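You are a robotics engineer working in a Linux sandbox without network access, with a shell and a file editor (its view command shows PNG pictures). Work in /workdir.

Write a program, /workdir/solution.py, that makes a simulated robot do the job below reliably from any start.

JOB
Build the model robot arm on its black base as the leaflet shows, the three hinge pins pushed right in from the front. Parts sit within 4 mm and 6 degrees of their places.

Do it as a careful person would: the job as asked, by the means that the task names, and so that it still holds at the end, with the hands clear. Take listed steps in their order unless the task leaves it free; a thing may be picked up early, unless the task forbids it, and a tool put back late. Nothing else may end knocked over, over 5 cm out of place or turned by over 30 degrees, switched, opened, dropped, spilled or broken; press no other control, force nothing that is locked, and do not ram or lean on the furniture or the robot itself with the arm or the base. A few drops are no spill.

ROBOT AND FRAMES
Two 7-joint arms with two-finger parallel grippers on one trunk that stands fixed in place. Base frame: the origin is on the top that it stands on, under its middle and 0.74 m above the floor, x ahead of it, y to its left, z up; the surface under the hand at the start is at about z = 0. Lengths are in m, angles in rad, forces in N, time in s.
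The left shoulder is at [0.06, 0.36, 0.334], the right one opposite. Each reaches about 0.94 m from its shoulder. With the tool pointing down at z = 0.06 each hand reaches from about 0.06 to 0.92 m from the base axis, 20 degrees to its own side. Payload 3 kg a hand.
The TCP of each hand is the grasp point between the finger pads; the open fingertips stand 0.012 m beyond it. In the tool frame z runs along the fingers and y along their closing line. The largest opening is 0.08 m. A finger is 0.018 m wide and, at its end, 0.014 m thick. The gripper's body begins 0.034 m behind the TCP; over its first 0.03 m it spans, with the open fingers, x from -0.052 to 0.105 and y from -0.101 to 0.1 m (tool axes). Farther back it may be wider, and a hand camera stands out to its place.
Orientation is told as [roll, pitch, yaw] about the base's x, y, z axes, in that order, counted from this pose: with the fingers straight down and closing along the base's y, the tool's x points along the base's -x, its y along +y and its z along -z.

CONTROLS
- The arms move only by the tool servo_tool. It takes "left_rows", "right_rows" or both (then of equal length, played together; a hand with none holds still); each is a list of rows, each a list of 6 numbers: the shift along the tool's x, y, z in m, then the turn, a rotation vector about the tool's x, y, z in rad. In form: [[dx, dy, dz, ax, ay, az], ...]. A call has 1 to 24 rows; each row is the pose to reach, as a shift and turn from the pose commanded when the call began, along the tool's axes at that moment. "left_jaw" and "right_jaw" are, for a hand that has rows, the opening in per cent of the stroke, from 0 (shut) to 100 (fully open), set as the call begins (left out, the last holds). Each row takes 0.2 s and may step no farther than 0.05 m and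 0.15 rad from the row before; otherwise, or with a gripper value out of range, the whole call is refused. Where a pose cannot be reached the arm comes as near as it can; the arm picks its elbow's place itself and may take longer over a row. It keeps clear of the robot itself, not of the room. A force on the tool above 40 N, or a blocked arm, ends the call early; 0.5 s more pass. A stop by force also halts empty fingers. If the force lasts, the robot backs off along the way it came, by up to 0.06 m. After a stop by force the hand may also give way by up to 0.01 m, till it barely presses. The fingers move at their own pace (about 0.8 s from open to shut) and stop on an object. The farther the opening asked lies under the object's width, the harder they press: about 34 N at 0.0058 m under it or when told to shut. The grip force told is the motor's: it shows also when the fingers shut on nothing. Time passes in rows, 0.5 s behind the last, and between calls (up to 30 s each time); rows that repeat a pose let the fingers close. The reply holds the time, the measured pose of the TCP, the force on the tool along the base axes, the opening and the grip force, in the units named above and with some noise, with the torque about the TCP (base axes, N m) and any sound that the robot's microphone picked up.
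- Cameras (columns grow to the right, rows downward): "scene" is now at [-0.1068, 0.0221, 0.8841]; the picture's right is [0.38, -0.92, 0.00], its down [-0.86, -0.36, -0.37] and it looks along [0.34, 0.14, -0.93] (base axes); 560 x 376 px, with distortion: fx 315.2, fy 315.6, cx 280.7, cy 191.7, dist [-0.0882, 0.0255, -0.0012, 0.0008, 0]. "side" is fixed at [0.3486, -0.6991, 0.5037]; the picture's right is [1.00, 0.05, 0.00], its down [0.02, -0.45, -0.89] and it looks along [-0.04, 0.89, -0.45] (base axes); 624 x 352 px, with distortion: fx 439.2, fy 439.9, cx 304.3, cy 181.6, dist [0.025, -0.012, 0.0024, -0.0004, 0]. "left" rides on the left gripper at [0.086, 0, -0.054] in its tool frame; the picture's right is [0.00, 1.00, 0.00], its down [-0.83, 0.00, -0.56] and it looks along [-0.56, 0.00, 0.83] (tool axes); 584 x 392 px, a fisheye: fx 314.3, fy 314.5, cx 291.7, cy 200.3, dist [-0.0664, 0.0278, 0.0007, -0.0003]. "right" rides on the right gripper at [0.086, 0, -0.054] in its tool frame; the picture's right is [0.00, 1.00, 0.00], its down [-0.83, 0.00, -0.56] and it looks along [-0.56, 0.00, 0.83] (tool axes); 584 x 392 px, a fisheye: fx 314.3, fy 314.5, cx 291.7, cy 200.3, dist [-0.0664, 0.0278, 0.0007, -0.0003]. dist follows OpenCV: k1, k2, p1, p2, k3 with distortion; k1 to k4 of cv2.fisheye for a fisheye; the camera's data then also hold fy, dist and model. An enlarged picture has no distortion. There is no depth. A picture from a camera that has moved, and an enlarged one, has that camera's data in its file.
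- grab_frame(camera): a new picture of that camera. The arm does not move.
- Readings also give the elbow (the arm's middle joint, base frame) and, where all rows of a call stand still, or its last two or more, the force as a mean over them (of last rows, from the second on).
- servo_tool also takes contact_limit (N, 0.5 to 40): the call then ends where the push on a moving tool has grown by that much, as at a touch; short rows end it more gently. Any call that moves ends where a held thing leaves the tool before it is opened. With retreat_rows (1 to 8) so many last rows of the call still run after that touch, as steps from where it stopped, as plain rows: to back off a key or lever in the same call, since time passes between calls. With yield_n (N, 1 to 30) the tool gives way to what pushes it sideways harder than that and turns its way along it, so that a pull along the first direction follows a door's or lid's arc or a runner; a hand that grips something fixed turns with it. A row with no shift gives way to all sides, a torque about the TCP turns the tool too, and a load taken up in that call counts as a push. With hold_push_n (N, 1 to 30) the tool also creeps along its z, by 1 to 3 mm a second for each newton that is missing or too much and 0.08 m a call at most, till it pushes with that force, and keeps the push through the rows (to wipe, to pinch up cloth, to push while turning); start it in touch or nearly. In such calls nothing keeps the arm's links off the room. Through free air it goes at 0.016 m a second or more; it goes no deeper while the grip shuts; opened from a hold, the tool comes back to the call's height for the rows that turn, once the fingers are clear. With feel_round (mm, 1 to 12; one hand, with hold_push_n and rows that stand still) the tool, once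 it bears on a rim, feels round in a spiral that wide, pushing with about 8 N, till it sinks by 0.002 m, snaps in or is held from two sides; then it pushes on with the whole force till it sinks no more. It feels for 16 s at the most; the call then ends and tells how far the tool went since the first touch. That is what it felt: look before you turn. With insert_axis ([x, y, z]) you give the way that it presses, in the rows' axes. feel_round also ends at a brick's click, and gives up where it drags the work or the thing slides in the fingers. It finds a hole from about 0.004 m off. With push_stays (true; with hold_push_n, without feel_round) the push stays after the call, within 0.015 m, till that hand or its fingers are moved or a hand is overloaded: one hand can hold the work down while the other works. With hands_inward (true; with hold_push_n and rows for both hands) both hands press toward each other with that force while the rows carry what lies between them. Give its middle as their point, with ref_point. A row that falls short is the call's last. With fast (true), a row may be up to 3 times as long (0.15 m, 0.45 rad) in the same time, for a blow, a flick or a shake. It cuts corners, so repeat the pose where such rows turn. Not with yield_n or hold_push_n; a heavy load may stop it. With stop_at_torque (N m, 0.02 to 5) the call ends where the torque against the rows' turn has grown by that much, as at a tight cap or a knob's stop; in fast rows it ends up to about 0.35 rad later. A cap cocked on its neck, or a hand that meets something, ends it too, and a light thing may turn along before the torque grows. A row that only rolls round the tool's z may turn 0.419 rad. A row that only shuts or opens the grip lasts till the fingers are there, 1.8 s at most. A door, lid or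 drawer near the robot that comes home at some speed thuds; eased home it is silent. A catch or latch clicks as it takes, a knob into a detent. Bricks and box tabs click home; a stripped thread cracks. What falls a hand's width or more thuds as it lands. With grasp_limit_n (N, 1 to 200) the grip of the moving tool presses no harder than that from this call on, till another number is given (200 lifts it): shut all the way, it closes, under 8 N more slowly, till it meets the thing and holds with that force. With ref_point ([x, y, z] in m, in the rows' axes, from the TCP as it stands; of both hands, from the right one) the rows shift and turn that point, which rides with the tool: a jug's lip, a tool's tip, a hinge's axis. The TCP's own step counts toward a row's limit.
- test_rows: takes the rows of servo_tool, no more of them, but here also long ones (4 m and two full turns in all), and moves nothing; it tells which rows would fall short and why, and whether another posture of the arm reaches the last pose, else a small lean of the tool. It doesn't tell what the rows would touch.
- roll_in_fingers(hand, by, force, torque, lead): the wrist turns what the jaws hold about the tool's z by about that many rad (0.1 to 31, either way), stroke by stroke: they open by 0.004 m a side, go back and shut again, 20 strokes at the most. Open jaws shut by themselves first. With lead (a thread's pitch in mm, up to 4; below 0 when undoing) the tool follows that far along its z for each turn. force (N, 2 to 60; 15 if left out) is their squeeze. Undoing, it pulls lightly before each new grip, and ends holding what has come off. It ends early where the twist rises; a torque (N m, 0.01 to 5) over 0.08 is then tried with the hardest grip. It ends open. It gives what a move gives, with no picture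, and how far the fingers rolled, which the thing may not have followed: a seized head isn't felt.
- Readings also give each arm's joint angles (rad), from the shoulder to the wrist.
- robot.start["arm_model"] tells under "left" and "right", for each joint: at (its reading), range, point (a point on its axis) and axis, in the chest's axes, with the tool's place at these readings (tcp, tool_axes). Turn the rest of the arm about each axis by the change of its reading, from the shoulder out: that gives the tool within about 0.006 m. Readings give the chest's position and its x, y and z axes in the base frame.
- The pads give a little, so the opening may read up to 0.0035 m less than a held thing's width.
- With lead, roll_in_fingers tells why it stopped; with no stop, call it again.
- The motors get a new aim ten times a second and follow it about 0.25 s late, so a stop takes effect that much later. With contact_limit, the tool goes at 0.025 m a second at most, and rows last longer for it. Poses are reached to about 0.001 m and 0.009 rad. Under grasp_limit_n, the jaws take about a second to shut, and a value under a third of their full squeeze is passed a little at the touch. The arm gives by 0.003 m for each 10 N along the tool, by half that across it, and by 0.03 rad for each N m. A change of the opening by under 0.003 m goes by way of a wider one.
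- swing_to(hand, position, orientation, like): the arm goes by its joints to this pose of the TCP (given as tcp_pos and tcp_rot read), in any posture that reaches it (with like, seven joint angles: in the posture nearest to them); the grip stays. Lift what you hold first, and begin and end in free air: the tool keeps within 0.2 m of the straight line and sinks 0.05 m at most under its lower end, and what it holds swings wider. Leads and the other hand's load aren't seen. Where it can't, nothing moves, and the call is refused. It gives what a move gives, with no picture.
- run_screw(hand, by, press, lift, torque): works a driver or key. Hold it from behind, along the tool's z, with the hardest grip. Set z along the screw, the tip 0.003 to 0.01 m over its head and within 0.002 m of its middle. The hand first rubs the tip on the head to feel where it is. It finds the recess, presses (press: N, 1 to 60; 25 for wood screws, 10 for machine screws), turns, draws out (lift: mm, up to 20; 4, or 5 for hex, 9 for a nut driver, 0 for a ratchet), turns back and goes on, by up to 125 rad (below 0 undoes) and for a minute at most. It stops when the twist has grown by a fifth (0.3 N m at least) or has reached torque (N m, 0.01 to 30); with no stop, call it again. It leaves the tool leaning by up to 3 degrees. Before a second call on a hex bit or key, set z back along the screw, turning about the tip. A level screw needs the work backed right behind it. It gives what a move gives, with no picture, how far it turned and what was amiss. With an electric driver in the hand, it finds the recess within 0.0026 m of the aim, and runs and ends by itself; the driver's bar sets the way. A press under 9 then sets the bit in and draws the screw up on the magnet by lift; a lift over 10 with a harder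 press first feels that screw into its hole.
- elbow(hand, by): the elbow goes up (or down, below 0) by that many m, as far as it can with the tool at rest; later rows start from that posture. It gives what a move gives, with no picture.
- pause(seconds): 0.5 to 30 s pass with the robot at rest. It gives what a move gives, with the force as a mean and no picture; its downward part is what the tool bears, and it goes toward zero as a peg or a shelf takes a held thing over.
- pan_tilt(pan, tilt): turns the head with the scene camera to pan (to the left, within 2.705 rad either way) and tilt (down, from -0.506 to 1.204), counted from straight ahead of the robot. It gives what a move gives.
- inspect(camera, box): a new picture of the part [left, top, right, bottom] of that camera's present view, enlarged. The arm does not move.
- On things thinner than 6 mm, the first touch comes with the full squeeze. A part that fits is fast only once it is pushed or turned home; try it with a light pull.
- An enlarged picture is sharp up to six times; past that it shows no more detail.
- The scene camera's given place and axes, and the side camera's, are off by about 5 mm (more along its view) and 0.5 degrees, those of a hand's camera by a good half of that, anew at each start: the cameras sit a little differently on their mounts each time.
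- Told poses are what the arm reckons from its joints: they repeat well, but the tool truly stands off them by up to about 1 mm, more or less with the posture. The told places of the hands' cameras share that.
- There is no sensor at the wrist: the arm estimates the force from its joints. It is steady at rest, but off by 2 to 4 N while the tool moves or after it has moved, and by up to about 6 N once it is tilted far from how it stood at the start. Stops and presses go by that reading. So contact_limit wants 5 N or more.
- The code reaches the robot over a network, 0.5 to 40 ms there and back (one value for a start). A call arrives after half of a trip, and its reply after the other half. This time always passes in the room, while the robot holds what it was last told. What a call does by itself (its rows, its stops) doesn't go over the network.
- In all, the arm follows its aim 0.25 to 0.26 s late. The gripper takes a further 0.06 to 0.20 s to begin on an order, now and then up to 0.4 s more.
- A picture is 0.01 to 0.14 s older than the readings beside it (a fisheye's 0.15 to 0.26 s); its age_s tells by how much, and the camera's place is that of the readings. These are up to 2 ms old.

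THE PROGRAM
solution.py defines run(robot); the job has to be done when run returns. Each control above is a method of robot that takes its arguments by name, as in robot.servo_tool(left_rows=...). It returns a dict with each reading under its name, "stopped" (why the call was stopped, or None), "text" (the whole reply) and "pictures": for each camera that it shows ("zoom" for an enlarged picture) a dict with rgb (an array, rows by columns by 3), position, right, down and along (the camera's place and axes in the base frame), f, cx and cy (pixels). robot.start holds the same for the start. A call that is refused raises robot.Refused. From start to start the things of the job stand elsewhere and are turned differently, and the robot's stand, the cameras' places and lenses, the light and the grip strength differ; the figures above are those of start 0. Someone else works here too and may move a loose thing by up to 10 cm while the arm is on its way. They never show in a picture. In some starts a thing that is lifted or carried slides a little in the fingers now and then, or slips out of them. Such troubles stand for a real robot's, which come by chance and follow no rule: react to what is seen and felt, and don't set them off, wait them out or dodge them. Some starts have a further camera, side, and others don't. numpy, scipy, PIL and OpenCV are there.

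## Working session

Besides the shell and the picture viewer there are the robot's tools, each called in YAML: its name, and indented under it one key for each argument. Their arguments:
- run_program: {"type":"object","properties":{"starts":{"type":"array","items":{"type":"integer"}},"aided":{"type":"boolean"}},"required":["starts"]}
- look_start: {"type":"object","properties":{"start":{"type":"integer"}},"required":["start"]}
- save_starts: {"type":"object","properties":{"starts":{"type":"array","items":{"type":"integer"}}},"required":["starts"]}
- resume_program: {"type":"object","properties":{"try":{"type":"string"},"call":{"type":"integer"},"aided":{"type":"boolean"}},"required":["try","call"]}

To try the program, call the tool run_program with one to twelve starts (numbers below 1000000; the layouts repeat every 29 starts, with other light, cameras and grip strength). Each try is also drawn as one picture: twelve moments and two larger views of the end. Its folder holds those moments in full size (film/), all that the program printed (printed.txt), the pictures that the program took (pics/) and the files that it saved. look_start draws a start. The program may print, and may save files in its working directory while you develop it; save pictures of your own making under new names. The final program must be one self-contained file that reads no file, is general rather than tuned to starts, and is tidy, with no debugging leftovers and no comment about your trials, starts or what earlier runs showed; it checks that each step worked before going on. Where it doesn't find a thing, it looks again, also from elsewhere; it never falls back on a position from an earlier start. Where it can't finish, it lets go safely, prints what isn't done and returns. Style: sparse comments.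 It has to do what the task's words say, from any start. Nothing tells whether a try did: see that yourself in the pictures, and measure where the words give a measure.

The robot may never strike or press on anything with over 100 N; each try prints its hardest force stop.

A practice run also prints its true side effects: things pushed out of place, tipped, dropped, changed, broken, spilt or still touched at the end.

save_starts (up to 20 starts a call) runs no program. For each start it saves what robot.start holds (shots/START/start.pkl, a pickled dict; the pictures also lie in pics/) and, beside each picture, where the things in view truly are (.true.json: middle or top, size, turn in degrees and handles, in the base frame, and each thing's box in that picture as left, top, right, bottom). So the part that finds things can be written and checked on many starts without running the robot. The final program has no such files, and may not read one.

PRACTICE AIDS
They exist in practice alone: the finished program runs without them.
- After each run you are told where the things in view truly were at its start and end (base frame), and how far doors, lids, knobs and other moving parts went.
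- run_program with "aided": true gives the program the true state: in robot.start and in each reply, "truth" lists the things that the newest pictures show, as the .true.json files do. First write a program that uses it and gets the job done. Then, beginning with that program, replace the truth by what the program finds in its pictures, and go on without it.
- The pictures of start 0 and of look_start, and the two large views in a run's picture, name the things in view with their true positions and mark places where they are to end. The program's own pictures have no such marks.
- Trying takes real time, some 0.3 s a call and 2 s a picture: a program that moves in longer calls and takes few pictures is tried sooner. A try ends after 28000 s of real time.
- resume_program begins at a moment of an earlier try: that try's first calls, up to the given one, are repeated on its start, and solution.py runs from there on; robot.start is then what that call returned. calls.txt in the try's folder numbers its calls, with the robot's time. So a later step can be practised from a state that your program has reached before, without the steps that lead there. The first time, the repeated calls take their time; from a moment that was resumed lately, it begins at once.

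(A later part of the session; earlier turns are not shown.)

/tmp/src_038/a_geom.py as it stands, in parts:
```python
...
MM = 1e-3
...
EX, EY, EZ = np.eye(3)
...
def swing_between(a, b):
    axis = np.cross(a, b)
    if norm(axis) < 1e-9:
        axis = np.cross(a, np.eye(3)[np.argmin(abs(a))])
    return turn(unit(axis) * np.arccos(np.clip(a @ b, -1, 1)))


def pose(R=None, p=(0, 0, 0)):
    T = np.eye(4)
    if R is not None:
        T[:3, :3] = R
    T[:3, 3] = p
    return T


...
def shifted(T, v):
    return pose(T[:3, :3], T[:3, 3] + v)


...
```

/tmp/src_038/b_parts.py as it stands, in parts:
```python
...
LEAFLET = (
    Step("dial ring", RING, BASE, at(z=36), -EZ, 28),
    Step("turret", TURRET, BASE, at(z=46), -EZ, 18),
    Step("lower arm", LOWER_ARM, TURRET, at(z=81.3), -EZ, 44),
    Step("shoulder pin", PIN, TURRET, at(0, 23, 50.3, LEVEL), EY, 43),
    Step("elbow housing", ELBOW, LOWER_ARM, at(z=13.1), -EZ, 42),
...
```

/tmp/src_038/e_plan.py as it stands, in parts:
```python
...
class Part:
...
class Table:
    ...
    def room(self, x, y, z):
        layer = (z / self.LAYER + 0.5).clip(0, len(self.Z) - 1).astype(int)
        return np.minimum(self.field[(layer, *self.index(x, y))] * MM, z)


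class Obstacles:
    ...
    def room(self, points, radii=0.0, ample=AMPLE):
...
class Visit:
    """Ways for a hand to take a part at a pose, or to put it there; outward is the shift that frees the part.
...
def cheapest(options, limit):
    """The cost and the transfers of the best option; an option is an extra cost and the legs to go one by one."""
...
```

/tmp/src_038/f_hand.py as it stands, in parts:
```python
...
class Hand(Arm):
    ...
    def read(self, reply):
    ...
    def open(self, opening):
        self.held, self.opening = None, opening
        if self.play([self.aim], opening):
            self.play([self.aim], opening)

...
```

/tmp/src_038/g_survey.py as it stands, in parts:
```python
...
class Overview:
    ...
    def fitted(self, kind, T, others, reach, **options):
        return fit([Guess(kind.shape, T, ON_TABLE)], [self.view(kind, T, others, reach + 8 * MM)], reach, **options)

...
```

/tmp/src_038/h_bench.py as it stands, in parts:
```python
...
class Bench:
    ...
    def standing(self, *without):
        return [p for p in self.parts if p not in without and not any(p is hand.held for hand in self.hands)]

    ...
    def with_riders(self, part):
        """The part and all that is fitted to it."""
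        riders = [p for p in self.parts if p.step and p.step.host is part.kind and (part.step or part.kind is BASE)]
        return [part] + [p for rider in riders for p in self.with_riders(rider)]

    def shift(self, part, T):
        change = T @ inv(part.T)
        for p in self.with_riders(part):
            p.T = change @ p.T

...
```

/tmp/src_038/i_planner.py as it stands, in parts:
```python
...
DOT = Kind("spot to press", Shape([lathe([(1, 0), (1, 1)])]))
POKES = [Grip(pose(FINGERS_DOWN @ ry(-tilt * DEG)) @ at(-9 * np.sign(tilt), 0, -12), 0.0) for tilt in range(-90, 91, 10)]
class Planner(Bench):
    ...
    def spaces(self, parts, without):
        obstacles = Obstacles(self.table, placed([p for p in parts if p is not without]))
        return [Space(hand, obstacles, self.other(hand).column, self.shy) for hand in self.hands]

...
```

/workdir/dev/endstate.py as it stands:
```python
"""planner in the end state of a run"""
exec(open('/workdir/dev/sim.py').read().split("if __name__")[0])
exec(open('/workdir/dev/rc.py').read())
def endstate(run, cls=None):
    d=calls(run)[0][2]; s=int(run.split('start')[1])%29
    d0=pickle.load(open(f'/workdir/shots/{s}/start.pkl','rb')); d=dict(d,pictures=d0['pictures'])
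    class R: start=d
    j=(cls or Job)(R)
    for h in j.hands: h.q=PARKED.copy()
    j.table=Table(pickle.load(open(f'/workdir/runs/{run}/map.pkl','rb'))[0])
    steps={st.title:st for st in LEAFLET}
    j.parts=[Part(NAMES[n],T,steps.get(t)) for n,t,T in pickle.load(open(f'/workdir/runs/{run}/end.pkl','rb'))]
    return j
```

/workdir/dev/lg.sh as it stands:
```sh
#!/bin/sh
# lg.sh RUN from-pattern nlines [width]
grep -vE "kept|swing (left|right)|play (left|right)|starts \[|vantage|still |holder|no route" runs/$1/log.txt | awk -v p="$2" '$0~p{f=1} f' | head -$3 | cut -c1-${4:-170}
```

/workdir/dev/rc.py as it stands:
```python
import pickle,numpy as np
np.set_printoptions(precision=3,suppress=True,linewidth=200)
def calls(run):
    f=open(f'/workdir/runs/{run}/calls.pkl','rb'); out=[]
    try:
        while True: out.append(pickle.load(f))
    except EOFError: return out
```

```bash
cd /workdir && export OMP_NUM_THREADS=1 OPENBLAS_NUM_THREADS=1; cat dev/crop.py | cut -c1-200; python dev/crop.py 038_start59 5 0.541 -0.333; cp /tmp/crop.png /tmp/crop59.png; dev/lg.sh 038_start57 "found tool flange right" 24 330;  grep -B8 "MISHAP the right arm was" runs/038_start57/log.txt | cut -c1-170
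```

```text
"""crop.py RUN N x y [half_mm] ... : the sights of a survey round a place"""
import sys,pickle,cv2,numpy as np
def crops(run,n,x,y,half=90,px=300):
    d=pickle.load(open(f'/workdir/runs/{run}/survey{n}.pkl','rb')); out=[]
    for p in d['pics']:
        rgb=cv2.imdecode(p['rgb'],1); T=p['T']; v=(np.array([x,y,0.015])-T[:3,3])@T[:3,:3]; uv=p['f']*v[:2]/v[2]+p['centre']
        bl=np.unpackbits(p['blind'])[:rgb.shape[0]*rgb.shape[1]].reshape(rgb.shape[:2])>0
        if not(0<uv[0]<rgb.shape[1] and 0<uv[1]<rgb.shape[0]) or rgb[int(uv[1]),int(uv[0])].sum()==0: continue
        rgb=rgb.copy(); rgb[bl]=rgb[bl]//2
        k=px/(2*half/0.8); M=np.float32([[k,0,px/2-k*uv[0]],[0,k,px/2-k*uv[1]]])
        im=cv2.warpAffine(rgb,M,(px,px),flags=cv2.INTER_CUBIC)[...,::-1].copy(); cv2.putText(im,p['name']+' %.2f %.2f'%tuple(T[:2,3]),(3,12),0,.4,(0,0,255)); out.append(im)
    return out
if __name__=='__main__':
    a=sys.argv[1:]; rows=[]
    while a:
        r=crops(a[0],a[1],float(a[2]),float(a[3]))[:5]; a=a[4:]
        rows.append(np.hstack(r+[np.zeros_like(r[0])]*(5-len(r))))
    cv2.imwrite('/tmp/crop.png',np.vstack(rows))
136/26.7   found tool flange right 0 0.704 [0.43 0.   0.02] 11.939
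136/26.7 survey 3 8 lacking []
136/26.7   plan tool flange 12.000 0.737 1
136/26.7   plan tool flange 12.000 0.737 1
136/26.7 STEP tool flange | tool flange right fit [-0. -0. -1.] [ 0.    0.04 -1.  ] skew 0.000 [ 0.32 -0.02  0.21]
136/26.9   spot 0.940 286 [  1.36  -0.55   0.36  -0.71  -1.89 -10.91] wrong [ 0.4  0.2 -0.3]
136/26.9   spot 0.941 282 [  0.08   0.05   0.24   0.33   0.65 -34.12] wrong [ 0.3  0.1 -0.5]
137/27.2 MISHAP the right arm was stopped: stopped (right hand): the held thing left the tool; the commanded pose is now the measured one
143/28.6   gone base
153/29.8   propped tool flange 248 [(0.53, 368, array([394., -76.,   1.])), (0.3, 377, array([386., -75.,  14.])), (0.31, 531, array([396., -81.,  20.])), (0.4, 367, array([386., -87.,   4.])), (0.21, 558, array([380., -62.,  41.])), (0.36, 465, array([ 273., -539.,   13.])), (0.36, 487, array([ 292., -535.,    5.])), (0.48, 344
153/29.8 survey 4 8 lacking ['tool flange']
153/29.8 MISHAP no way to fit the tool flange
167/32.2   propped tool flange 243 [(0.38, 473, array([397., -77.,  12.])), (0.4, 317, array([389., -80.,  -0.])), (0.28, 419, array([386., -82.,   6.])), (0.39, 339, array([386., -85.,   4.])), (0.2, 638, array([372., -65.,  30.])), (0.34, 455, array([ 277., -536.,    5.])), (0.42, 373, array([ 318., -552.,    1.])), (0.42, 465
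167/32.2 survey 5 8 lacking ['tool flange']
167/32.2 MISHAP no way to fit the tool flange
182/34.8   propped tool flange 244 [(0.43, 379, array([399., -78.,  11.])), (0.37, 334, array([389., -79.,   4.])), (0.32, 531, array([396., -81.,  19.])), (0.28, 478, array([384., -81.,  13.])), (0.19, 609, array([372., -65.,  26.])), (0.42, 447, array([ 289., -538.,   14.])), (0.36, 438, array([ 272., -537.,   14.])), (0.4, 39
182/34.9 survey 6 8 lacking []
183/34.9   plan tool flange 12.000 inf 0
184/34.9   plan tool flange 4.000 inf 0
184/34.9   plan tool flange -4.000 inf 0
185/34.9   plan tool flange -10.000 inf 0
186/34.9 MISHAP no way to fit the tool flange
191/35.5   gone tool flange
202/37.4   propped tool flange 243 [(0.52, 370, array([394., -76.,   1.])), (0.29, 455, array([386., -81.,  10.])), (0.32, 551, array([395., -80.,  20.])), (0.3, 441, array([385., -80.,  10.])), (0.2, 595, array([372., -62.,  27.])), (0.31, 461, array([ 274., -538.,   11.])), (0.47, 425, array([ 286., -541.,   13.])), (0.42, 375
136/26.9   kept 114 pick
136/26.9 play right 2 {} err [ 0.28 -0.18  0.51 -0.37 -2.11  2.66] F [-1.1 -0.6 -0.1] M [0.17, -0.1, 0.02] w 0.048  
136/27.0 play right 13 {'contact_limit': 10} err [ 0.61 -0.22  0.26 -0.37 -2.11  2.66] F [-1.  -0.7  0.9] M [0.1, -0.21, 0.04] w 0.048  
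136/27.0 play right 1 {'right_jaw': 0.0} err [ 0.51 -0.12  0.26 -0.37 -2.11  2.66] F [-0.92 -0.86  0.76] M [0.11, -0.14, 0.0] w 0.029  
136/27.1 play right 9 {} err [ 0.61 -0.15 -0.34 -2.24 -1.41  2.66] F [-0.6 -1.1 -1.7] M [0.05, -0.12, 0.01] w 0.029  
137/27.1 swing right t 1030.200 dq [ 0.01 -0.01 -0.01  0.    0.01 -0.01 -0.01] err [ 0.42  0.17  0.21  3.28 -3.11  0.37] 
137/27.2 swing right t 1032.200 dq [ 0.02  0.   -0.02 -0.   -0.01 -0.    0.  ] err [ 0.2  -0.12  0.25  0.55  1.48  3.21] 
137/27.2 swing right t 1033.600 dq [ 0.04  0.01 -0.04  0.   -0.03 -0.01  0.02] err [ 0.59 -0.05 -0.32 -5.02 -4.92  1.64] stopped (right hand): the held thing left the too
137/27.2 MISHAP the right arm was stopped: stopped (right hand): the held thing left the tool; the commanded pose is now the measured one
```

View /tmp/crop59.png

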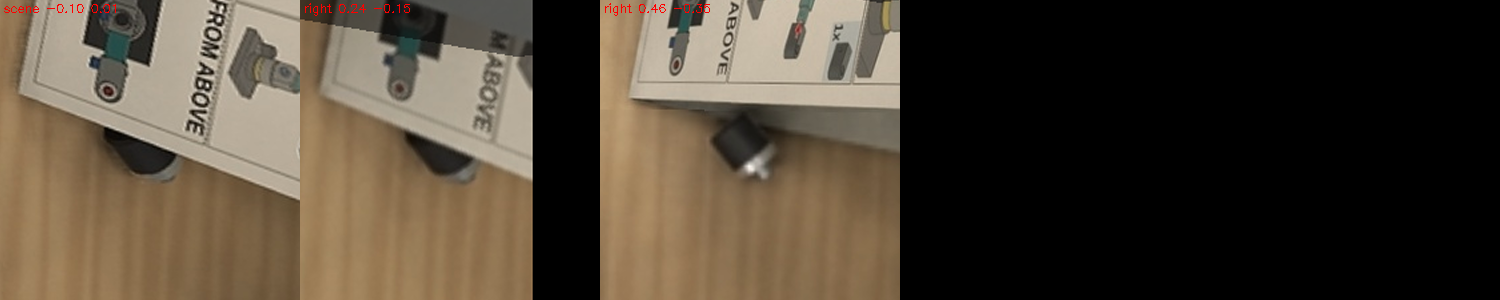

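```bash
cd /workdir && cat src/g_survey.py
```

```text
# ---------------------------------------------------------------- finding things on the table

# log(red / green) and log(blue / green), counted from those of the wood
HUES = {"wood": (0, 0), "grey": (-0.19, 0.27), "teal": (-0.7, 0.28), "blue": (-0.55, 0.68), "yellow": (-0.05, -0.62),
        "red": (0.62, 0.1)}
SHRINK = 2


def hue_number(colour):
    return list(HUES).index(colour if colour in HUES else "grey")


def disc(radius):
    return cv2.getStructuringElement(cv2.MORPH_ELLIPSE, (2 * radius + 1,) * 2)


def fill(mask, uv, value=1):
    cv2.fillConvexPoly(mask, cv2.convexHull(np.round(np.clip(uv, -2e4, 2e4)).astype(np.int32)), value)


@functools.cache
def headings(kind, stance):
    """The different poses of a part that lies in one of its stances, turned about the upright."""
    poses = np.array(spins(24 * int(np.ceil(kind.shape.radius / (45 * MM))))) @ kind.stances[stance]
    traces = np.einsum("aij,btij->abt", poses[:, :3, :3], (poses[:, None] @ kind.turns)[..., :3, :3]).max(2)
    return poses[~np.tril(traces > 2.9999, -1).any(1)]


def bulky(mask, size):
    return cv2.morphologyEx(mask.astype(np.uint8), cv2.MORPH_OPEN, np.ones((size | 1, size | 1), np.uint8)) > 0


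class Overview:
    """A picture of the table from above with its pixels sorted by colour; the robot's balls and solids hide some."""

    def __init__(self, camera, picture, balls, solids):
        self.camera, self.picture, self.told = camera, picture, camera.told
        self.in_camera = inv(camera.told @ camera.fix) @ picture.T
        hidden = picture.blind.astype(np.uint8)
        rim = np.c_[circle(1, 16), np.zeros(16)]
        for *middle, radius in balls:
            points = middle + (radius + 4 * MM) * 1.05 * rim @ swing_between(EZ, unit(picture.eye - middle)).T
            if points[:, 2].max() < picture.eye[2] - 0.03:
                fill(hidden, picture.project(points))
        for points in solids:
            fill(hidden, picture.project(points[points[:, 2] < picture.eye[2] - 0.005]))
        picture.blind = hidden > 0
        self.seen = ~picture.blind[::SHRINK, ::SHRINK]
        log = np.log(cv2.GaussianBlur(picture.rgb.astype(np.float32), (0, 0), 1)[::SHRINK, ::SHRINK] + 6)
        hue = log[..., ::2] - log[..., 1:2]
        known = hue[self.seen]
        warmth = known[:, 0] - known[:, 1]
        known = known[norm(known - np.median(known[warmth > np.percentile(warmth, 70)], 0), axis=1) < 0.12]
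        away = norm((hue - np.median(known, 0))[..., None, :] - np.float32(list(HUES.values())), axis=3)
        self.hue = away.argmin(2)
        self.wood = self.seen & (away[..., 0] < 0.11)
        light, share = (cv2.blur(np.float32(v), (99, 99)) for v in (self.wood * log[..., 1], self.wood))
        self.light = log[..., 1] - light / (share + 1e-6)
        self.wood &= self.light > -0.8
        self.top = np.zeros(self.wood.shape, np.uint8)
        bare = cv2.morphologyEx(self.wood.astype(np.uint8), cv2.MORPH_OPEN, disc(3))
        fill(self.top, cv2.findNonZero(bare)[:, 0] if bare.any() else np.zeros((1, 2)))
        self.top[cv2.dilate(bulky(bare == 0, 99).astype(np.uint8), disc(3)) > 0] = 0

    def realign(self):
        self.picture.T = self.told @ self.camera.fix @ self.in_camera

    def pixels(self, points):
        return self.picture.project(points) / SHRINK

    def cover(self, parts):
        mask = np.zeros(self.wood.shape, np.uint8)
        for solid, T in placed(parts):
            fill(mask, self.pixels(apply(T, solid.corners)))
        return cv2.dilate(mask, disc(1)) > 0

    def evidence(self, kind, parts):
        """Two layers: has the part's colour, and is not wood; 1 for yes, -1 for no, 0 where something may hide it."""
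        colour = kind.shape.solids[0].colour
        like = self.hue == hue_number(colour)
        if colour == "black":
            like = like & (self.light < -0.45) | (self.hue == 0) & ~self.wood & (self.light < -0.8)
        elif colour == "white":
            like &= self.light > -0.1
        known = self.seen.copy()
        for k in range(1, len(HUES)):
            known &= ~((self.hue == k) & self.cover([p for p in parts if hue_number(p.kind.shape.solids[0].colour) == k]))
        return np.dstack([np.where(like, 1, -1) * known, np.where(self.wood, -1, 1) * self.seen]).astype(np.float32)

    def match(self, kind, T, evidence, reach):
        """How well the part's silhouette agrees with the evidence at best within reach, and at which pose."""
        first, eye = kind.shape.solids[0], apply(inv(T), self.picture.eye)
        solids = sorted(kind.shape.solids, key=lambda solid: -norm(solid.middle - eye))
        corners = [self.pixels(apply(T, solid.corners)) for solid in solids]
        low = np.floor(np.vstack(corners).min(0)).astype(int) - 5
        size = np.vstack(corners).max(0).astype(int) + 6 - low
        inside, whole = np.zeros((2, *size[::-1]), np.uint8)
        for solid, uv in zip(solids, corners):
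            fill(whole, uv - low)
            fill(inside, uv - low, int(solid.colour == first.colour))
        ring = cv2.dilate(whole, disc(4)) - cv2.dilate(whole, disc(1))
        inside, ring, whole = (np.float32(mask / max(mask.sum(), 1)) for mask in (inside, ring, whole))
        kernel = np.dstack([0.5 * inside - 0.3 * ring, 0.2 * whole])
        scale = self.picture.pixel(apply(T, first.middle)) * SHRINK
        n = int(reach / scale)
        window = cv2.warpAffine(evidence, np.float32([[1, 0, n - low[0]], [0, 1, n - low[1]]]), tuple(size + 2 * n),
                                flags=cv2.INTER_NEAREST)
        _, score, _, (u, v) = cv2.minMaxLoc(cv2.matchTemplate(window, kernel, cv2.TM_CCORR))
        return score, shifted(T, scale * np.array([u - n, n - v, 0]))

    def view(self, kind, T, others, border):
        corners = apply(T, kind.shape.corners)
        hiders = [(p.kind.shape, p.T) for p in others] + [(k.shape, T @ slot) for k, slot in kind.slots]
        return View(self.picture.cut(corners, border), in_the_way(hiders, self.picture.eye, corners))

    def fitted(self, kind, T, others, reach, **options):
        return fit([Guess(kind.shape, T, ON_TABLE)], [self.view(kind, T, others, reach + 8 * MM)], reach, **options)

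    def belief(self, kind, guess, evidence):
        """From 0 to 1, how well edges and colours bear a fitted part out; few edges count for less."""
        edges = (guess.score() * guess.seen + 0.45 * 12) / (guess.seen + 12)
        return edges * np.clip(self.match(kind, guess.T, evidence, 0)[0] / 0.45, 0, 1)

    def leads(self, kind, stances, evidence):
        """Rough sightings of a part that lies in one of these stances: a list for each patch of its colour."""
        first = kind.shape.solids[0]
        patches = cv2.morphologyEx((evidence[..., 0] > 0).astype(np.uint8), cv2.MORPH_CLOSE, disc(2))
        depth = cv2.distanceTransform(patches, cv2.DIST_L2, 3) * self.top
        pixel = self.picture.pixel(np.zeros(3)) * SHRINK
        for _ in range(40):
            _, deepest, _, seed = cv2.minMaxLoc(depth)
            if deepest * pixel < min(0.3 * np.sort(first.half)[1], 7 * MM):
                break
            cv2.circle(depth, seed, int(max(kind.shape.radius / pixel, 1.5 * deepest)), 0, -1)
            rough = []
            for T in (T for stance in stances for T in headings(kind, stance)):
                middle = apply(T, first.middle)
                T = shifted(T, self.picture.ground(np.array(seed) * SHRINK, middle[2]) - middle)
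                rough.append(self.match(kind, T, evidence, kind.shape.radius))
            yield sorted(rough, key=lambda lead: -lead[0])

    def find(self, kind, parts, fallen, refuted):
        """The best new sighting of a part, as laid out or fallen over: its belief and its pose."""
        evidence, taken = self.evidence(kind, parts), Obstacles(None, placed(parts))
        patches = self.leads(kind, range(1, len(kind.stances)) if fallen else (0,), evidence)
        rough = sorted((lead for patch in patches for lead in patch if lead[0] > 0.3), key=lambda lead: -lead[0])
        rough = [r for r in rough if taken.room(apply(r[1], kind.shape.points[::25])).min() > -5 * MM][:30]
        slots = [Part(k, p.T @ slot) for p in parts for k, slot in p.kind.slots if k is kind and not fallen]
        rough += [self.match(kind, slot.T, evidence, 0) for slot in slots]
        quick = [(agree, self.fitted(kind, T, parts, 5 * MM, count=120, finest=5 * MM)) for agree, T in rough if agree > 0.3]
        quick = [(agree + g.score(), g.T) for agree, g in quick if not any(p.same(kind, g.T) for p in parts + refuted)]
        close = [self.fitted(kind, T, parts, 3 * MM) for _, T in sorted(quick, key=lambda q: -q[0])[:4]]
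        found = [(self.belief(kind, g, evidence) + 0.1 * any(slot.same(kind, g.T) for slot in slots), g.T) for g in close]
        return max(found, key=lambda f: f[0], default=(0.0, None))

    def misses(self, part, others):
        """Whether the picture shows that a part is no longer where it was."""
        points = apply(part.T, part.kind.shape.points[::20])
        if self.picture.shows(points).mean() < 0.6:
            return False
        guess = self.fitted(part.kind, part.T, others, 4 * MM)
        alone = self.fitted(part.kind, part.T, [], 4 * MM, finest=4 * MM)
        belief = self.belief(part.kind, guess, self.evidence(part.kind, others))
        note("   still", part.kind.name, guess.seen, alone.seen, guess.score(), belief)  # dev
        return guess.seen > 0.5 * alone.seen and guess.score() < 0.62 and belief < (0.55 if part.kind is BASE else 0.44)

    def under_cells(self, mask, level=0.0):
        uv = self.pixels(Table.CELLS + level * EZ).astype(np.float32)
        return cv2.remap(mask.astype(np.uint8), uv[..., 0], uv[..., 1], cv2.INTER_NEAREST) > 0


def freely(kind, T, views, reach):
    """Fits a part that may lean on something or lie on top of it."""
    props = [(0, 0, 0, 0, 0, 0), (0, 0, 15, 0, 0, 0)] + [(0, 0, 6, *25 * rz(a * np.pi / 2) @ EX) for a in range(4)]
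    starts = [twisted(T, twist, apply(T, kind.shape.middle)) for twist in props * np.repeat([MM, DEG], 3)]
    best = max((fit([Guess(kind.shape, S, PROPPED)], views, reach, 150, 4 * MM) for S in starts), key=Guess.score)
    return fit([Guess(kind.shape, best.T, PROPPED)], views, 4 * MM, finest=0 if len(views) == 1 else 4 * MM)


def heights(sights, parts, small):
    """How high things other than the parts may stand on each cell of the table; small ones no higher than small."""
    x, y = Table.CELLS[..., 0], Table.CELLS[..., 1]
    height, seen, wood = np.full(x.shape, small), np.zeros(x.shape, bool), np.zeros(x.shape, bool)
    for sight in sights:
        bare = bulky(sight.wood, 3)
        clear = bare | (cv2.dilate(sight.cover(parts).astype(np.uint8), disc(2)) > 0)
        clear = ~bulky(~clear, 3) & sight.seen
        seen |= sight.under_cells(sight.seen)
        wood |= sight.under_cells(bare)
        for level in Table.LEVELS[Table.LEVELS < small]:
            free = sight.under_cells(clear, level)
            height[free] = np.minimum(height[free], level)
    wood = bulky(wood, 9)
    height[~bulky((height > 0) & seen, 3)] = 0
    aside = np.maximum(y - y[wood].max(), y[wood].min() - y)
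    # a thing that is wide, or goes on past the pictures' edge, is a leaflet, which leans back from its front edge
    things = np.where(seen, (height > 0) & (aside < 0), y < -0.6) | (y < y[wood].min() + 10 * MM)
    boards = bulky(~bulky(~things, 5) & (x > 0.3) & (x < x[wood].max()), 25) & (height > 0)
    behind = cv2.dilate(np.cumsum(boards, axis=0).astype(np.float32), np.ones((1, 21))) * Table.CELL
    height[~seen] = np.where(x > 0.34, 0.275, 0.016)[~seen]
    sloping = (height > 0) & (cv2.dilate(boards.astype(np.uint8), disc(10)) > 0)
    height[sloping] = np.maximum(height, np.minimum(1.9 * behind, 0.275))[sloping]
    height[aside > 0] = np.maximum(height, np.where((x > 0.34) & (aside > 0.06), 0.48, 0.14))[aside > 0]
    height[x > x[wood].max() - 5 * MM] = 1.5
    return height
```

```bash
cd /workdir && ls runs/038_start57/film | tail -4; python dev/crop.py 038_start57 4 0.42 -0.04 && python - <<'EOF'
import cv2
im=cv2.imread('/workdir/runs/038_start57/film.png'); print(im.shape)
h=im.shape[0]
cv2.imwrite('/tmp/f.png',im[int(h*0.58):])
EOF
```

```text
08_1015s.png
09_1225s.png
10_1404s.png
11_1642s.png
(1000, 1280, 3)
```

View /tmp/f.png

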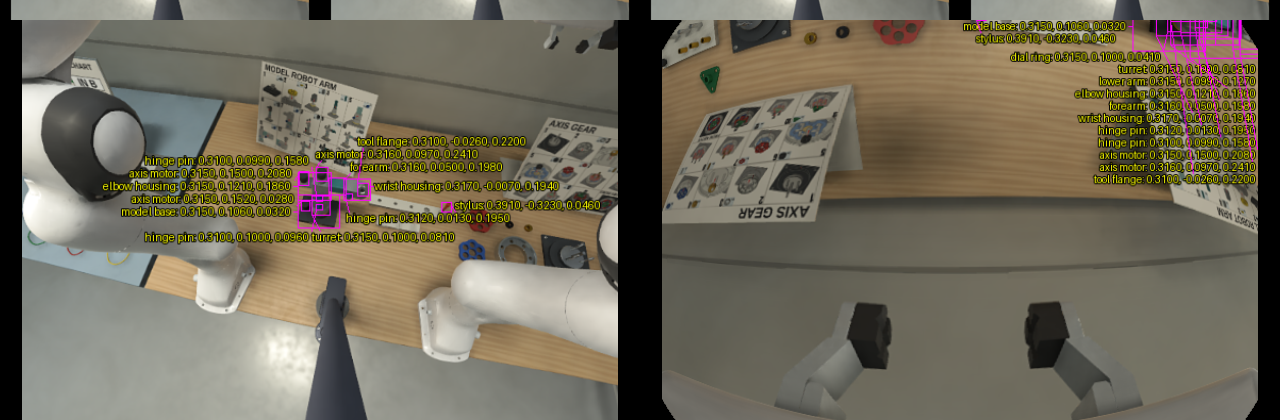

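```bash
cd /workdir && dev/lg.sh 038_start49 "STEP turret" 60 200 | grep -vE " doubt [0-9.]+$" | awk 'NR<26 || /MISHAP|STEP|short/' | head -44; grep -B7 -A3 "MISHAP the left arm was" runs/038_start40/log.txt | cut -c1-220
```

```text
 68/7.2 STEP turret | turret right fit [-0.5   0.05 -0.87] [-0.1   0.49 -0.87] skew 0.000 [0.3  0.11 0.08]
 68/7.3   spot 0.980 319 [ 0.89 -0.08  0.81  2.11 -5.67  3.49] wrong [-0.9  0.3 -1.1]
 68/7.4   spot 0.954 318 [ 0.23 -0.1   0.01 -0.19 -2.22 -3.51] wrong [-1.1  0.4 -1.1]
 69/7.7   align [(0.82, 207)] held [-2.47 -0.32  2.14  4.28 34.59  7.31] host [] wrong [-0.1 -0.8  0. ]
 69/7.8   align [(0.76, 207), (0.94, 140)] held [-0.55  0.07 -0.16  0.93 -9.67  2.99] host [-0.41  0.57  0.14 -1.43 -2.27 -2.81] wrong [ 1.1 -1.6 -0.2]
 70/8.2   align [(0.87, 521), (0.96, 418)] held [  0.32   0.02  -1.12  -3.05 -25.8   -4.47] host [-0.52  0.82 -0.02 -4.31 -2.74 -3.16] wrong [-0.2 -0.4 -0.7]
 70/8.3   short 16.179 given 0.000 push -1.508 wrong [ 0.5 -0.2 -0.2]
 70/8.4   align [(0.86, 519), (0.96, 403)] held [ 0.05 -0.1   0.3   0.9   5.41  2.13] host [ 0.09  0.01 -0.08 -0.6  -0.29  0.58] wrong [ 0.4 -0.2 -0.7]
 70/8.5   align [(0.83, 207), (0.86, 130)] held [-0.42  0.06  0.72  2.11 21.47  0.9 ] host [-0.66  2.88  0.15  0.94  0.14 -0.75] wrong [0.2 2.1 0.6]
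 71/8.6   align [(0.87, 517), (0.96, 416)] held [-0.04  0.03 -0.05 -0.2   1.29 -0.84] host [-0.15 -0.16  0.03 -0.77  0.37 -0.32] wrong [ 0.7 -0.6 -0. ]
 72/8.8   align [(0.88, 827), (0.96, 694)] held [ 0.25  0.02 -0.26 -0.8  -2.76 -1.72] host [-0.14 -0.27  0.11 -0.62  1.27  0.09] wrong [ 0.6 -0.4  0. ]
 72/8.8   short 15.639 given 0.000 push 1.412 wrong [ 0.4 -0.5 -0.7]
 73/8.9   align [(0.87, 517), (0.97, 409)] held [-0.15 -0.05  0.09 -1.4   3.03 -0.49] host [ 0.1   0.08  0.05  0.34 -1.07  0.01] wrong [ 0.4 -1.  -0. ]
 73/9.0   align [(0.81, 207), (0.87, 133)] held [-0.79  0.23  0.7   2.48 18.83  6.14] host [-0.59  2.87  0.13  1.56 -0.51 -0.47] wrong [ 0.2  2.2 -0.1]
 74/9.1   align [(0.87, 510), (0.96, 418)] held [-0.43  0.2  -0.05  0.31  1.16  4.12] host [-0.07 -0.03 -0.09 -0.04  0.18 -0.26] wrong [ 0.6 -0.4 -0.8]
 74/9.2   short 16.463 given 0.000 push -2.106 wrong [ 0.5 -1.1 -0.5]
 74/9.3   align [(0.85, 518), (0.96, 409)] held [ 0.04 -0.09 -0.04  0.56  0.86 -1.51] host [-0.02  0.24  0.04  0.33 -0.49  0.29] wrong [-0.  -0.9 -0.4]
 74/9.4   align [(0.81, 207), (0.86, 133)] held [-0.12 -0.05  1.07  2.26 18.32  1.37] host [-0.35  2.78  0.07  1.04  2.46 -0.37] wrong [0.  1.5 0.1]
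 75/9.5   align [(0.82, 521), (0.91, 411)] held [-0.33  0.01  0.87 -2.74 -9.72  0.33] host [ 0.03  1.88  0.49  0.48  5.25 -0.29] wrong [0.7 0.  0.2]
 75/9.6   short 15.842 given 0.000 push -2.074 wrong [1.2 0.5 0.1]
 75/9.8   align [(0.82, 522), (0.84, 438)] held [-0.48 -0.03 -0.24 -1.15  0.39  0.1 ] host [-0.13  0.25  0.33  0.57  1.87 -0.07] wrong [-0.1  0.5  0.2]
 75/9.9   align [(0.77, 207), (0.86, 136)] held [ 0.44 -0.04  0.41  4.71 22.12  3.43] host [-0.02  0.65 -0.51  0.23  1.22 -0.43] wrong [-0.5  1.1  0.8]
 76/10.0   align [(0.81, 519), (0.92, 423)] held [ 0.37 -0.    0.2   0.57  0.75  1.22] host [ 0.14 -0.08 -0.21 -0.13  0.01 -0.25] wrong [-0.2  0.1  0.8]
 76/10.1   short 16.126 given 0.000 push -1.086 wrong [0.2 0.8 0.8]
 76/10.2   align [(0.82, 519), (0.92, 414)] held [-0.24  0.06 -0.11  0.65  2.08 -2.38] host [-0.02  0.11  0.29 -0.08  0.19  0.21] wrong [0.2 0.9 0.8]
 77/10.6   short 16.417 given 0.000 push -1.578 wrong [0.3 0.2 0.5]
 77/10.8 MISHAP the turret does not go in
 81/11.6 STEP turret | turret right fit [ 0.09 -0.51 -0.86] [ 0.09 -0.51 -0.86] skew 0.000 [0.3  0.11 0.08]
 85/12.9   short 0.237 given 0.000 push -3.087 wrong [-0.4  0.3 -0.2]
 86/13.1 STEP lower arm | lower arm left fit [-0.52  0.38 -0.77] [-0.75 -0.14 -0.64] skew 0.000 [0.3  0.11 0.13]
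 90/14.5   short -0.012 given 0.000 push -0.702 wrong [ 0.5  0.1 -0.3]
 91/14.7 STEP shoulder pin | hinge pin left fit [ 0.26 -0.   -0.97] [ 0.14  0.72 -0.68] skew 0.000 [0.3  0.11 0.1 ]
 95/15.3     starts [(0.53, 110), (0.58, 102)] 1
 95/15.3     starts [(0.59, 102), (0.62, 102)] 3
 95/15.3   kept 74 after elbow pin
 95/15.3   check elbow pin [(0.84, 136), (0.97, 583)] doubt 1.486 rel [ 0.06 -1.65 -0.6  -4.7  -0.   -2.18] wrong [ 0.3 -0.3 -0.5]
 97/15.3   vantage left 2.968
102/15.5 swing left t 640.900 dq [-0.15 -0.    0.15  0.    0.   -0.   -0.01] err [ 0.45  0.19 -0.1  -0.93  2.41 -2.69] 
102/15.5 swing left t 642.800 dq [-0.28 -0.03  0.24 -0.01 -0.12 -0.29 -0.5 ] err [   5.73  -17.98  -64.69 -379.27  322.41  162.15] stopped (left hand): the arm was blocked (arm near the robot's body); the commanded pose 
102/15.5 MISHAP the left arm was stopped: stopped (left hand): the arm was blocked (arm near the robot's body); the commanded pose is now the measured one
102/15.6 play left 1 {'left_jaw': 100.0} err [ 0.1  -0.1  -0.1  -1.04  1.71  0.  ] F [0.14 2.69 0.12] M [-0.01, -0.08, 0.45] w 0.080  
102/15.6 play right 1 {'right_jaw': 100.0} err [-0.79 -0.07  0.04  2.44 -3.5  -2.49] F [-1.98  0.5  -0.34] M [-0.06, -0.29, -0.08] w 0.080  
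102/15.6 swing left t 648.700 dq [ 0.02 -0.   -0.01  0.    0.   -0.    0.01] err [-0.16  0.08  0.06 -4.39  2.7  -3.32] 
```

```bash
cd /workdir && sed -n 55,185p src/f_hand.py
```

```text
    def zoom(self, points, border):
        """An enlarged picture of the place where the points are."""
        uv = self.pixels(points).clip(0, self.size)
        border *= self.lens["f"] / norm(points.mean(0) - self.eye)
        return self.enlarged((uv.min(0) + uv.max(0)) / 2, np.ptp(uv, axis=0) / 2 + border)

    def overview(self, low, high, pixel=0.8 * MM):
        """Enlarged pictures of the table from low to high, joined as if the camera looked straight down."""
        self.told = camera_pose(self.robot.grab_frame(camera=self.name)["pictures"][self.name])
        width, height = ((np.array(high) - low) / pixel).astype(int)
        whole = Picture(np.zeros((height, width, 3), np.float32), pose(rx(np.pi), self.eye), self.eye[2] / pixel,
                        (self.eye[:2] - (low[0], high[1])) * (1, -1) / pixel)
        whole.blind = np.ones((height, width), bool)
        ground = self.pixels(whole.ground(np.mgrid[:width:25, :height:25].reshape(2, -1).T))
        tiles = (4, 4) if self.name == "scene" else (3, 2)
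        half = self.size / tiles / 2
        for index in np.ndindex(*tiles):
            middle = (2 * np.array(index) + 1) * half
            if (abs(ground - middle) < half).all(1).any():
                tile = self.enlarged(middle, 1.06 * half)
                warp = tile.matrix @ inv(whole.matrix)
                rgba = cv2.warpPerspective(np.dstack([tile.rgb, np.full_like(tile.rgb[..., 0], 255)]), warp, (width, height),
                                           flags=cv2.INTER_LINEAR | cv2.WARP_INVERSE_MAP)
                fresh, shared = (rgba[..., 3] == 255) & whole.blind, (rgba[..., 3] == 255) & ~whole.blind
                gain = np.median((whole.rgb[shared] + 1) / (rgba[shared, :3] + 1.0), axis=0) if shared.sum() > 99 else 1
                whole.rgb[fresh], whole.blind[fresh] = rgba[fresh, :3] * gain, False
        whole.rgb *= 130 / np.median(whole.rgb[~whole.blind, 1])
        return whole


class Hand(Arm):
    def __init__(self, robot, name):
        super().__init__(robot.start, name)
        self.robot, self.camera = robot, Camera(robot, name)
        self.held = self.grip = None
        self.opening, self.way_out, self.wake, self.reach = STROKE, [], [], None
        self.read(robot.start)
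        self.aim = self.T

    def read(self, reply):
        name = self.name
        self.T = pose(Rotation.from_euler("xyz", reply[name + "_tcp_rot"]).as_matrix() @ FINGERS_DOWN,
                      reply[name + "_tcp_pos"])
        self.q, self.width = np.array(reply[name + "_joint angles"]), reply[name + "_grip_width"]
        self.force = np.array(reply.get(name + "_mean force", reply[name + "_contact_force"]))
        self.camera.told = self.T @ MOUNT
        if self.held:
            self.held.T = self.T @ inv(self.grip.T)
        return reply["stopped"]

    @property
    def gear(self):
        balls = hand_balls(self.width, self.side)
        return np.vstack([balls, load_balls(self.held.kind.shape, inv(self.grip.T))]) if self.held else balls

    def rows(self, poses):
        steps = inv(self.aim) @ np.array(poses)
        return {self.name + "_rows": np.c_[steps[:, :3, 3], rotvec(steps[:, :3, :3])].tolist()}

    def reaches(self, poses):
        return "fall short" not in self.robot.test_rows(**self.rows(poses))["text"]

    def play(self, poses, opening=None, **options):
        """Moves through poses, one a row; returns why it was stopped, if it was."""
        if opening is not None:
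            options[self.name + "_jaw"] = float(np.clip(100 * opening / STROKE, 0, 100))
        for k in range(0, len(poses), 24):
            reply = self.robot.servo_tool(**self.rows(poses[k:k + 24]), **options)
            stopped = self.read(reply) or ("out of reach" if "out of reach" in reply["text"] else None)
            note("play", self.name, len(poses[k:k + 24]), options, "err", twist_to(poses[k:k + 24][-1], self.T, self.T[:3, 3]) * 1e3, "F", self.force, "M", reply[self.name + "_wrist_torque"], "w", self.width, stopped or "", odd(reply))  # dev
            self.aim = self.T if stopped else poses[k:k + 24][-1]
            if stopped:
                return stopped
        return None

    def move(self, *poses, step=20 * MM, **options):
        stopped = self.play(through([self.aim, *poses], step)[1:], **options)
        if stopped:
            raise Mishap(f"the {self.name} hand did not get through: {stopped}")

    def settle(self, T, away):
        """Comes to T by a last step long enough for the motors to take it in full."""
        self.move(twisted(T, np.r_[2.4 * MM * away, 0.024 * away], T[:3, 3]), T, step=12 * MM)

    def rest(self):
        self.read(self.robot.pause(seconds=0.5))

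    def open(self, opening):
        self.held, self.opening = None, opening
        if self.play([self.aim], opening):
            self.play([self.aim], opening)

    def shut(self, part, grip):
        self.play([self.aim], 0.0)
        self.held, self.grip = part, grip
        if not self.holds:
            raise Mishap(f"the {part.kind.name} is not in the grip")

    @property
    def holds(self):
        return self.held is not None and -5 * MM < self.width - self.grip.width < 4 * MM

    def back_out(self):
        """Returns to free air from a tight place."""
        poses, self.way_out = self.way_out, []
        if poses:
            self.move(*poses, step=10 * MM)
        self.reach = None

    def stands_at(self, q):
        off = norm(np.subtract(*self.balls(np.array([self.q, q]), self.gear)[0]), axis=1)
        return off.max() < 60 * MM and off[len(self.radii):].max() < 10 * MM

    def swing(self, q, halvings=3):
        T, self.wake = self.tool(q), [self.q] + self.wake[:9]
        angles = Rotation.from_matrix(T[:3, :3] @ FINGERS_DOWN).as_euler("xyz")
        try:
            reply = self.robot.swing_to(hand=self.name, position=T[:3, 3].tolist(), orientation=angles.tolist(),
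                                        like=q.tolist())
        except self.robot.Refused:
            note("halved", halvings, self.name, self.q.round(3).tolist(), q.round(3).tolist())  # dev
            if not halvings:
                raise
            for via in ((self.q + q) / 2, q):
                self.swing(via, halvings - 1)
            return
        stopped = self.read(reply)
        self.aim = self.T if stopped else T
        note("swing", self.name, "t", reply["time"], "dq", (self.q - q).round(2), "err", twist_to(T, self.T, self.T[:3, 3]) * 1e3, stopped or "")  # dev
        if stopped:
            raise Mishap(f"the {self.name} arm was stopped: {stopped}")
```

```bash
cd /workdir && export OMP_NUM_THREADS=1 OPENBLAS_NUM_THREADS=1; cat > /tmp/t1.py <<'EOF'
exec(open('/workdir/dev/endstate.py').read())
j=endstate('038_start63'); step=LEAFLET[9]
part, way = j.fitted(step), j.way(step)
outer = next((p for p in j.with_riders(part)[::-1] if j.way(p.step) @ way > 0.9)); print(outer.kind.name)
T0=outer.T
for d in (-3,0,3,6,9):
  j.shift(outer,shifted(T0,-way*d*MM))
  heel = outer.T[:3, 3] + way * (((outer.corners - outer.T[:3, 3]) @ way).min() - 3 * MM)
  spot = Part(DOT, pose(swing_between(EZ, -way), heel))
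  c,tr=cheapest([(0,[(Visit(space, spot, -10 * MM * way, False, POKES),)]) for space in j.spaces(j.standing(),None)],9); print(d,c,tr and tr[0].put.T[:3,2], j.table.room(*(heel-way*np.arange(0,.05,.01)[:,None]).T))
EOF
timeout 200 python /tmp/t1.py
```

```text
wrist housing
-3 1.195760183718364 [ 0.119  0.487 -0.865] [0.034 0.026 0.02  0.012 0.012]
0 1.1923315381464636 [ 0.119  0.487 -0.865] [0.034 0.023 0.016 0.012 0.012]
3 inf None [0.03  0.023 0.014 0.012 0.008]
6 inf None [0.026 0.02  0.012 0.012 0.008]
9 inf None [0.026 0.016 0.012 0.012 0.004]
```

```bash
cd /workdir && export OMP_NUM_THREADS=1 OPENBLAS_NUM_THREADS=1; cat > /tmp/t1.py <<'EOF'
exec(open('/workdir/dev/endstate.py').read())
j=endstate('038_start63'); step=LEAFLET[9]
part, way = j.fitted(step), j.way(step)
outer = next((p for p in j.with_riders(part)[::-1] if j.way(p.step) @ way > 0.9)); print(outer.kind.name)
T0=outer.T
for d in (3,6,9,15):
 for up,out in ((0,10),(0,3),(10,10),(10,3)):
  j.shift(outer,shifted(T0,-way*d*MM))
  heel = outer.T[:3, 3] + way * (((outer.corners - outer.T[:3, 3]) @ way).min() - 3 * MM)+up*MM*EZ
  spot = Part(DOT, pose(swing_between(EZ, -way), heel))
  c,tr=cheapest([(0,[(Visit(space, spot, -out * MM * way, False, POKES),)]) for space in j.spaces(j.standing(),None)],9); print(d,up,out,round(c,2),tr and tr[0].put.T[:3,2])
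EOF
timeout 200 python /tmp/t1.py
```

```text
wrist housing
3 0 10 inf None
3 0 3 1.3 [ 0.119  0.487 -0.865]
3 10 10 1.41 [ 0.186  0.683 -0.707]
3 10 3 0.37 [ 0.119  0.487 -0.865]
6 0 10 inf None
6 0 3 1.36 [ 0.119  0.487 -0.865]
6 10 10 1.68 [ 0.186  0.683 -0.707]
6 10 3 0.68 [ 0.119  0.487 -0.865]
9 0 10 inf None
9 0 3 1.57 [ 0.119  0.487 -0.865]
9 10 10 inf None
9 10 3 1.1 [ 0.119  0.487 -0.865]
15 0 10 inf None
15 0 3 inf None
15 10 10 inf None
15 10 3 inf None
```

```bash
cd /workdir && cat dev/sv.py | cut -c1-200 | head -20; sed -n 95,238p src/c_vision.py
```

```text
exec(open('/workdir/dev/base.py').read())
def survey(s):
    d=pickle.load(open(sorted(glob.glob(f'/workdir/runs/02[23]_start{s}/survey.pkl'))[-1],'rb')); out=[]
    for p in d['pics']:
        rgb=cv2.imdecode(p['rgb'],1); P=Picture(rgb,p['T'],p['f'],p['centre']); P.blind=np.unpackbits(p['blind'])[:rgb.shape[0]*rgb.shape[1]].reshape(rgb.shape[:2])>0
        P.name,P.q=p['name'],p['q']; out.append(P)
    return d['start'],out
def note(*a):
    if VERB: print(*[f"{x:.2f}" if isinstance(x,(float,np.floating)) else x for x in a])
VERB=0
class FakeCam:
    def __init__(s,name,T): s.name,s.told,s.fix=name,T,np.eye(4)
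def overview(st,P):
    arms=[Arm(st,n) for n in('left','right')]; balls=[np.array(MAST)[:-7]*MM]; solids=[]
    for a,q in zip(arms,P.q):
        own=a.name==P.name
        balls.append(a.filled(q,hand_balls(.08,a.side)[:0 if own else None],0))
        if own: solids=[apply(a.tool(q),s.corners) for s in hand_shape(.08).solids]
    return Overview(FakeCam(P.name,P.T),P,np.vstack(balls),solids)
def err(part,truth):
        across = norm(gx * nx + gy * ny, axis=2)
        clean = np.maximum(across - 1.5 * norm(gx * ny - gy * nx, axis=2) - 0.5 * floor, 0)
        a, b, c = across[:, :-2], across[:, 1:-1], across[:, 2:]
        strength = np.where((b > a) & (b >= c), clean[:, 1:-1], 0)
        place = offsets[1:-1] + step * 0.5 * (c - a) / np.maximum(2 * b - a - c, 1e-6)
        best = np.argsort(-strength, axis=1)[:, :5]
        strength, self.found = np.take_along_axis(strength, best, 1), np.take_along_axis(place, best, 1)
        self.weight = strength / (strength + 2 * floor) * (0.4 + 0.6 * strength / (strength.max(1, keepdims=True) + 1e-6))

    def match(self, T, sigma):
        """Offset in m from each point to its likely edge, and how sure that is."""
        now = dot(self.picture.project(apply(T, self.local)) - self.uv, self.normal)
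        miss = (self.found - now[:, None]) * self.pixel
        weight = self.weight * np.exp(-0.5 * (miss / max(sigma, 1.1 * self.pixel)) ** 2)
        total = weight.sum(1)
        return (weight * miss).sum(1) / (total + 1e-9), total / (total + 0.15)

    def slopes(self, T, about):
        points = apply(T, self.local)
        R = self.picture.T[:3, :3]
        v = (points - self.picture.eye) @ R
        g = np.c_[self.normal, -dot(self.normal, v[:, :2]) / v[:, 2]] @ R.T * (self.picture.f * self.pixel / v[:, 2:])
        return np.c_[g, np.cross(points - about, g)]


def spread(shift, angle, axes=None):
    """Information matrix of a pose known to within shift (mm) and angle (degrees) along the given axes."""
    A = np.kron(np.eye(2), np.eye(3) if axes is None else axes)
    return A @ np.diag(np.r_[np.ones(3) * shift * MM, np.ones(3) * angle * DEG] ** -2) @ A.T


FIXED = spread(0.001, 0.0001)


def lever(offset):
    """Turns a twist about one point into the same twist about a point that far away."""
    A = np.eye(6)
    A[:3, 3:] = np.cross(offset, np.eye(3))
    return A


class Guess:
    """A shape, where it is thought to be and how firmly; a fit moves T and fills in the rest."""

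    def __init__(self, shape, T, prior, about=None):
        self.shape, self.T, self.start, self.prior = shape, T, T, prior
        self.about = apply(T, shape.middle) if about is None else about
        self.edges, self.info, self.tolerance = [], np.zeros((6, 6)), MM

    @property
    def seen(self):
        return sum(len(e.local) for e in self.edges)

    def score(self, choose=lambda e: e.rim > -2):
        """The share of the chosen edge points that lie on an edge of a picture."""
        sure = np.concatenate([e.match(self.T, self.tolerance)[1][choose(e)] for e in self.edges])
        return float(np.minimum(sure / 0.6, 1).mean()) if len(sure) > 5 else 0.0

    def support(self):
        return (self.score() - 0.6) * self.seen

    def refuted(self, least=0.6):
        return self.seen > 30 and self.score() < least


class View:
    """A picture, what may hide things in it, and how firmly its camera's pose is known."""

    def __init__(self, picture, hiders=(), prior=FIXED):
        self.picture, self.hiders, self.prior = copy.copy(picture), list(hiders), prior
        self.start, self.about = picture.T, picture.eye


def trace(guesses, views, reach, count):
    for guess in guesses:
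        others = [(g.shape, g.T) for g in guesses if g is not guess]
        guess.edges = [Edges(v.picture, guess.shape, guess.T, reach, v.hiders + others, count) for v in views]


def fit(guesses, views, reach=4 * MM, count=500, finest=0.0):
    """Moves shapes and cameras together till the shapes' edges lie on the pictures' edges."""
    while True:
        trace(guesses, views, reach, count)
        pixel = min(e.pixel for guess in guesses for e in guess.edges)
        for sigma in np.geomspace(reach / 2, reach / 5, 5):
            moves = np.linalg.solve(*equations(guesses, views, sigma)).reshape(-1, 6)
            for guess, move in zip(guesses, moves):
                guess.T = twisted(guess.T, move, guess.about)
            for view, move in zip(views, moves[len(guesses):]):
                view.picture.T = twisted(view.picture.T, move, view.about)
        if reach <= max(4.5 * pixel, finest):
            break
        reach /= 2.2
    for guess in guesses:
        guess.tolerance = max(0.3 * MM, 1.1 * pixel, finest / 3)
    return guesses[0]


def refit(guesses, views, alternatives, least):
    """Fits shapes and cameras together; a shape that scores under its least is tried from its alternative starts."""

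    def jointly(starts):
        fresh = [Guess(g.shape, T, g.prior, g.about) for g, T in zip(guesses, starts)]
        cameras = [View(v.picture, v.hiders, v.prior) for v in views]
        fit(fresh, cameras, 5 * MM)
        LAST[:] = fresh, cameras  # dev
        return fresh

    def alone(guess, starts):
        fixed = [View(v.picture, v.hiders + [(g.shape, g.T) for g in found if g is not guess]) for v in views]
        tries = [fit([Guess(guess.shape, T, guess.prior, guess.about)], fixed, 5 * MM, 300) for T in [guess.start, *starts]]
        best = max(tries, key=Guess.support)
        note("    starts", [(round(g.score(), 2), g.seen) for g in tries[:1] + [best]], tries.index(best))  # dev
        return best.T if best.support() > tries[0].support() + 0.03 * tries[0].seen + 3 else guess.start

    found = jointly([guess.T for guess in guesses])
    starts = [alone(g, others) if g.refuted(bar) else g.start for g, others, bar in zip(found, alternatives, least)]
    return found if all(T is g.start for T, g in zip(starts, found)) else jointly(starts)


def equations(guesses, views, sigma):
    """The normal equations for small moves of all shapes and cameras."""
    n = len(guesses)
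    info = block_diag(*[x.prior for x in guesses + views])
    pull = -info @ np.concatenate([twist_to(g.start, g.T, g.about) for g in guesses]
                                  + [twist_to(v.start, v.picture.T, v.about) for v in views])
    for i, guess in enumerate(guesses):
        guess.info = np.zeros((6, 6))
        for k, (view, e) in enumerate(zip(views, guess.edges)):
            miss, sure = e.match(guess.T, sigma)
            J = e.slopes(guess.T, guess.about)
            # neighbouring points err alike, so many of them count for little more than a few
            weight = sure * 25 / max(len(miss), 100) / max(0.15 * MM, 0.6 * e.pixel, 0.3 * sigma) ** 2
            # one picture tells little of how far away a shape is, as its size and its edges are not known exactly
            sight = guess.about - view.about
            slack = np.c_[J[:, :3] @ sight * 0.004, e.side * max(0.15 * MM, 0.3 * e.pixel)]
            J = np.c_[J, -J @ lever(sight), miss, slack]
            H = (J * weight[:, None]).T @ J
            H = H[:13, :13] - H[:13, 13:] @ np.linalg.solve(H[13:, 13:] + np.eye(2), H[13:, :13])
            both = np.r_[6 * i:6 * i + 6, 6 * (n + k):6 * (n + k) + 6]
            guess.info += H[:6, :6]
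            info[np.ix_(both, both)] += H[:12, :12]
            pull[both] += H[:12, 12]
    return info, pull
```

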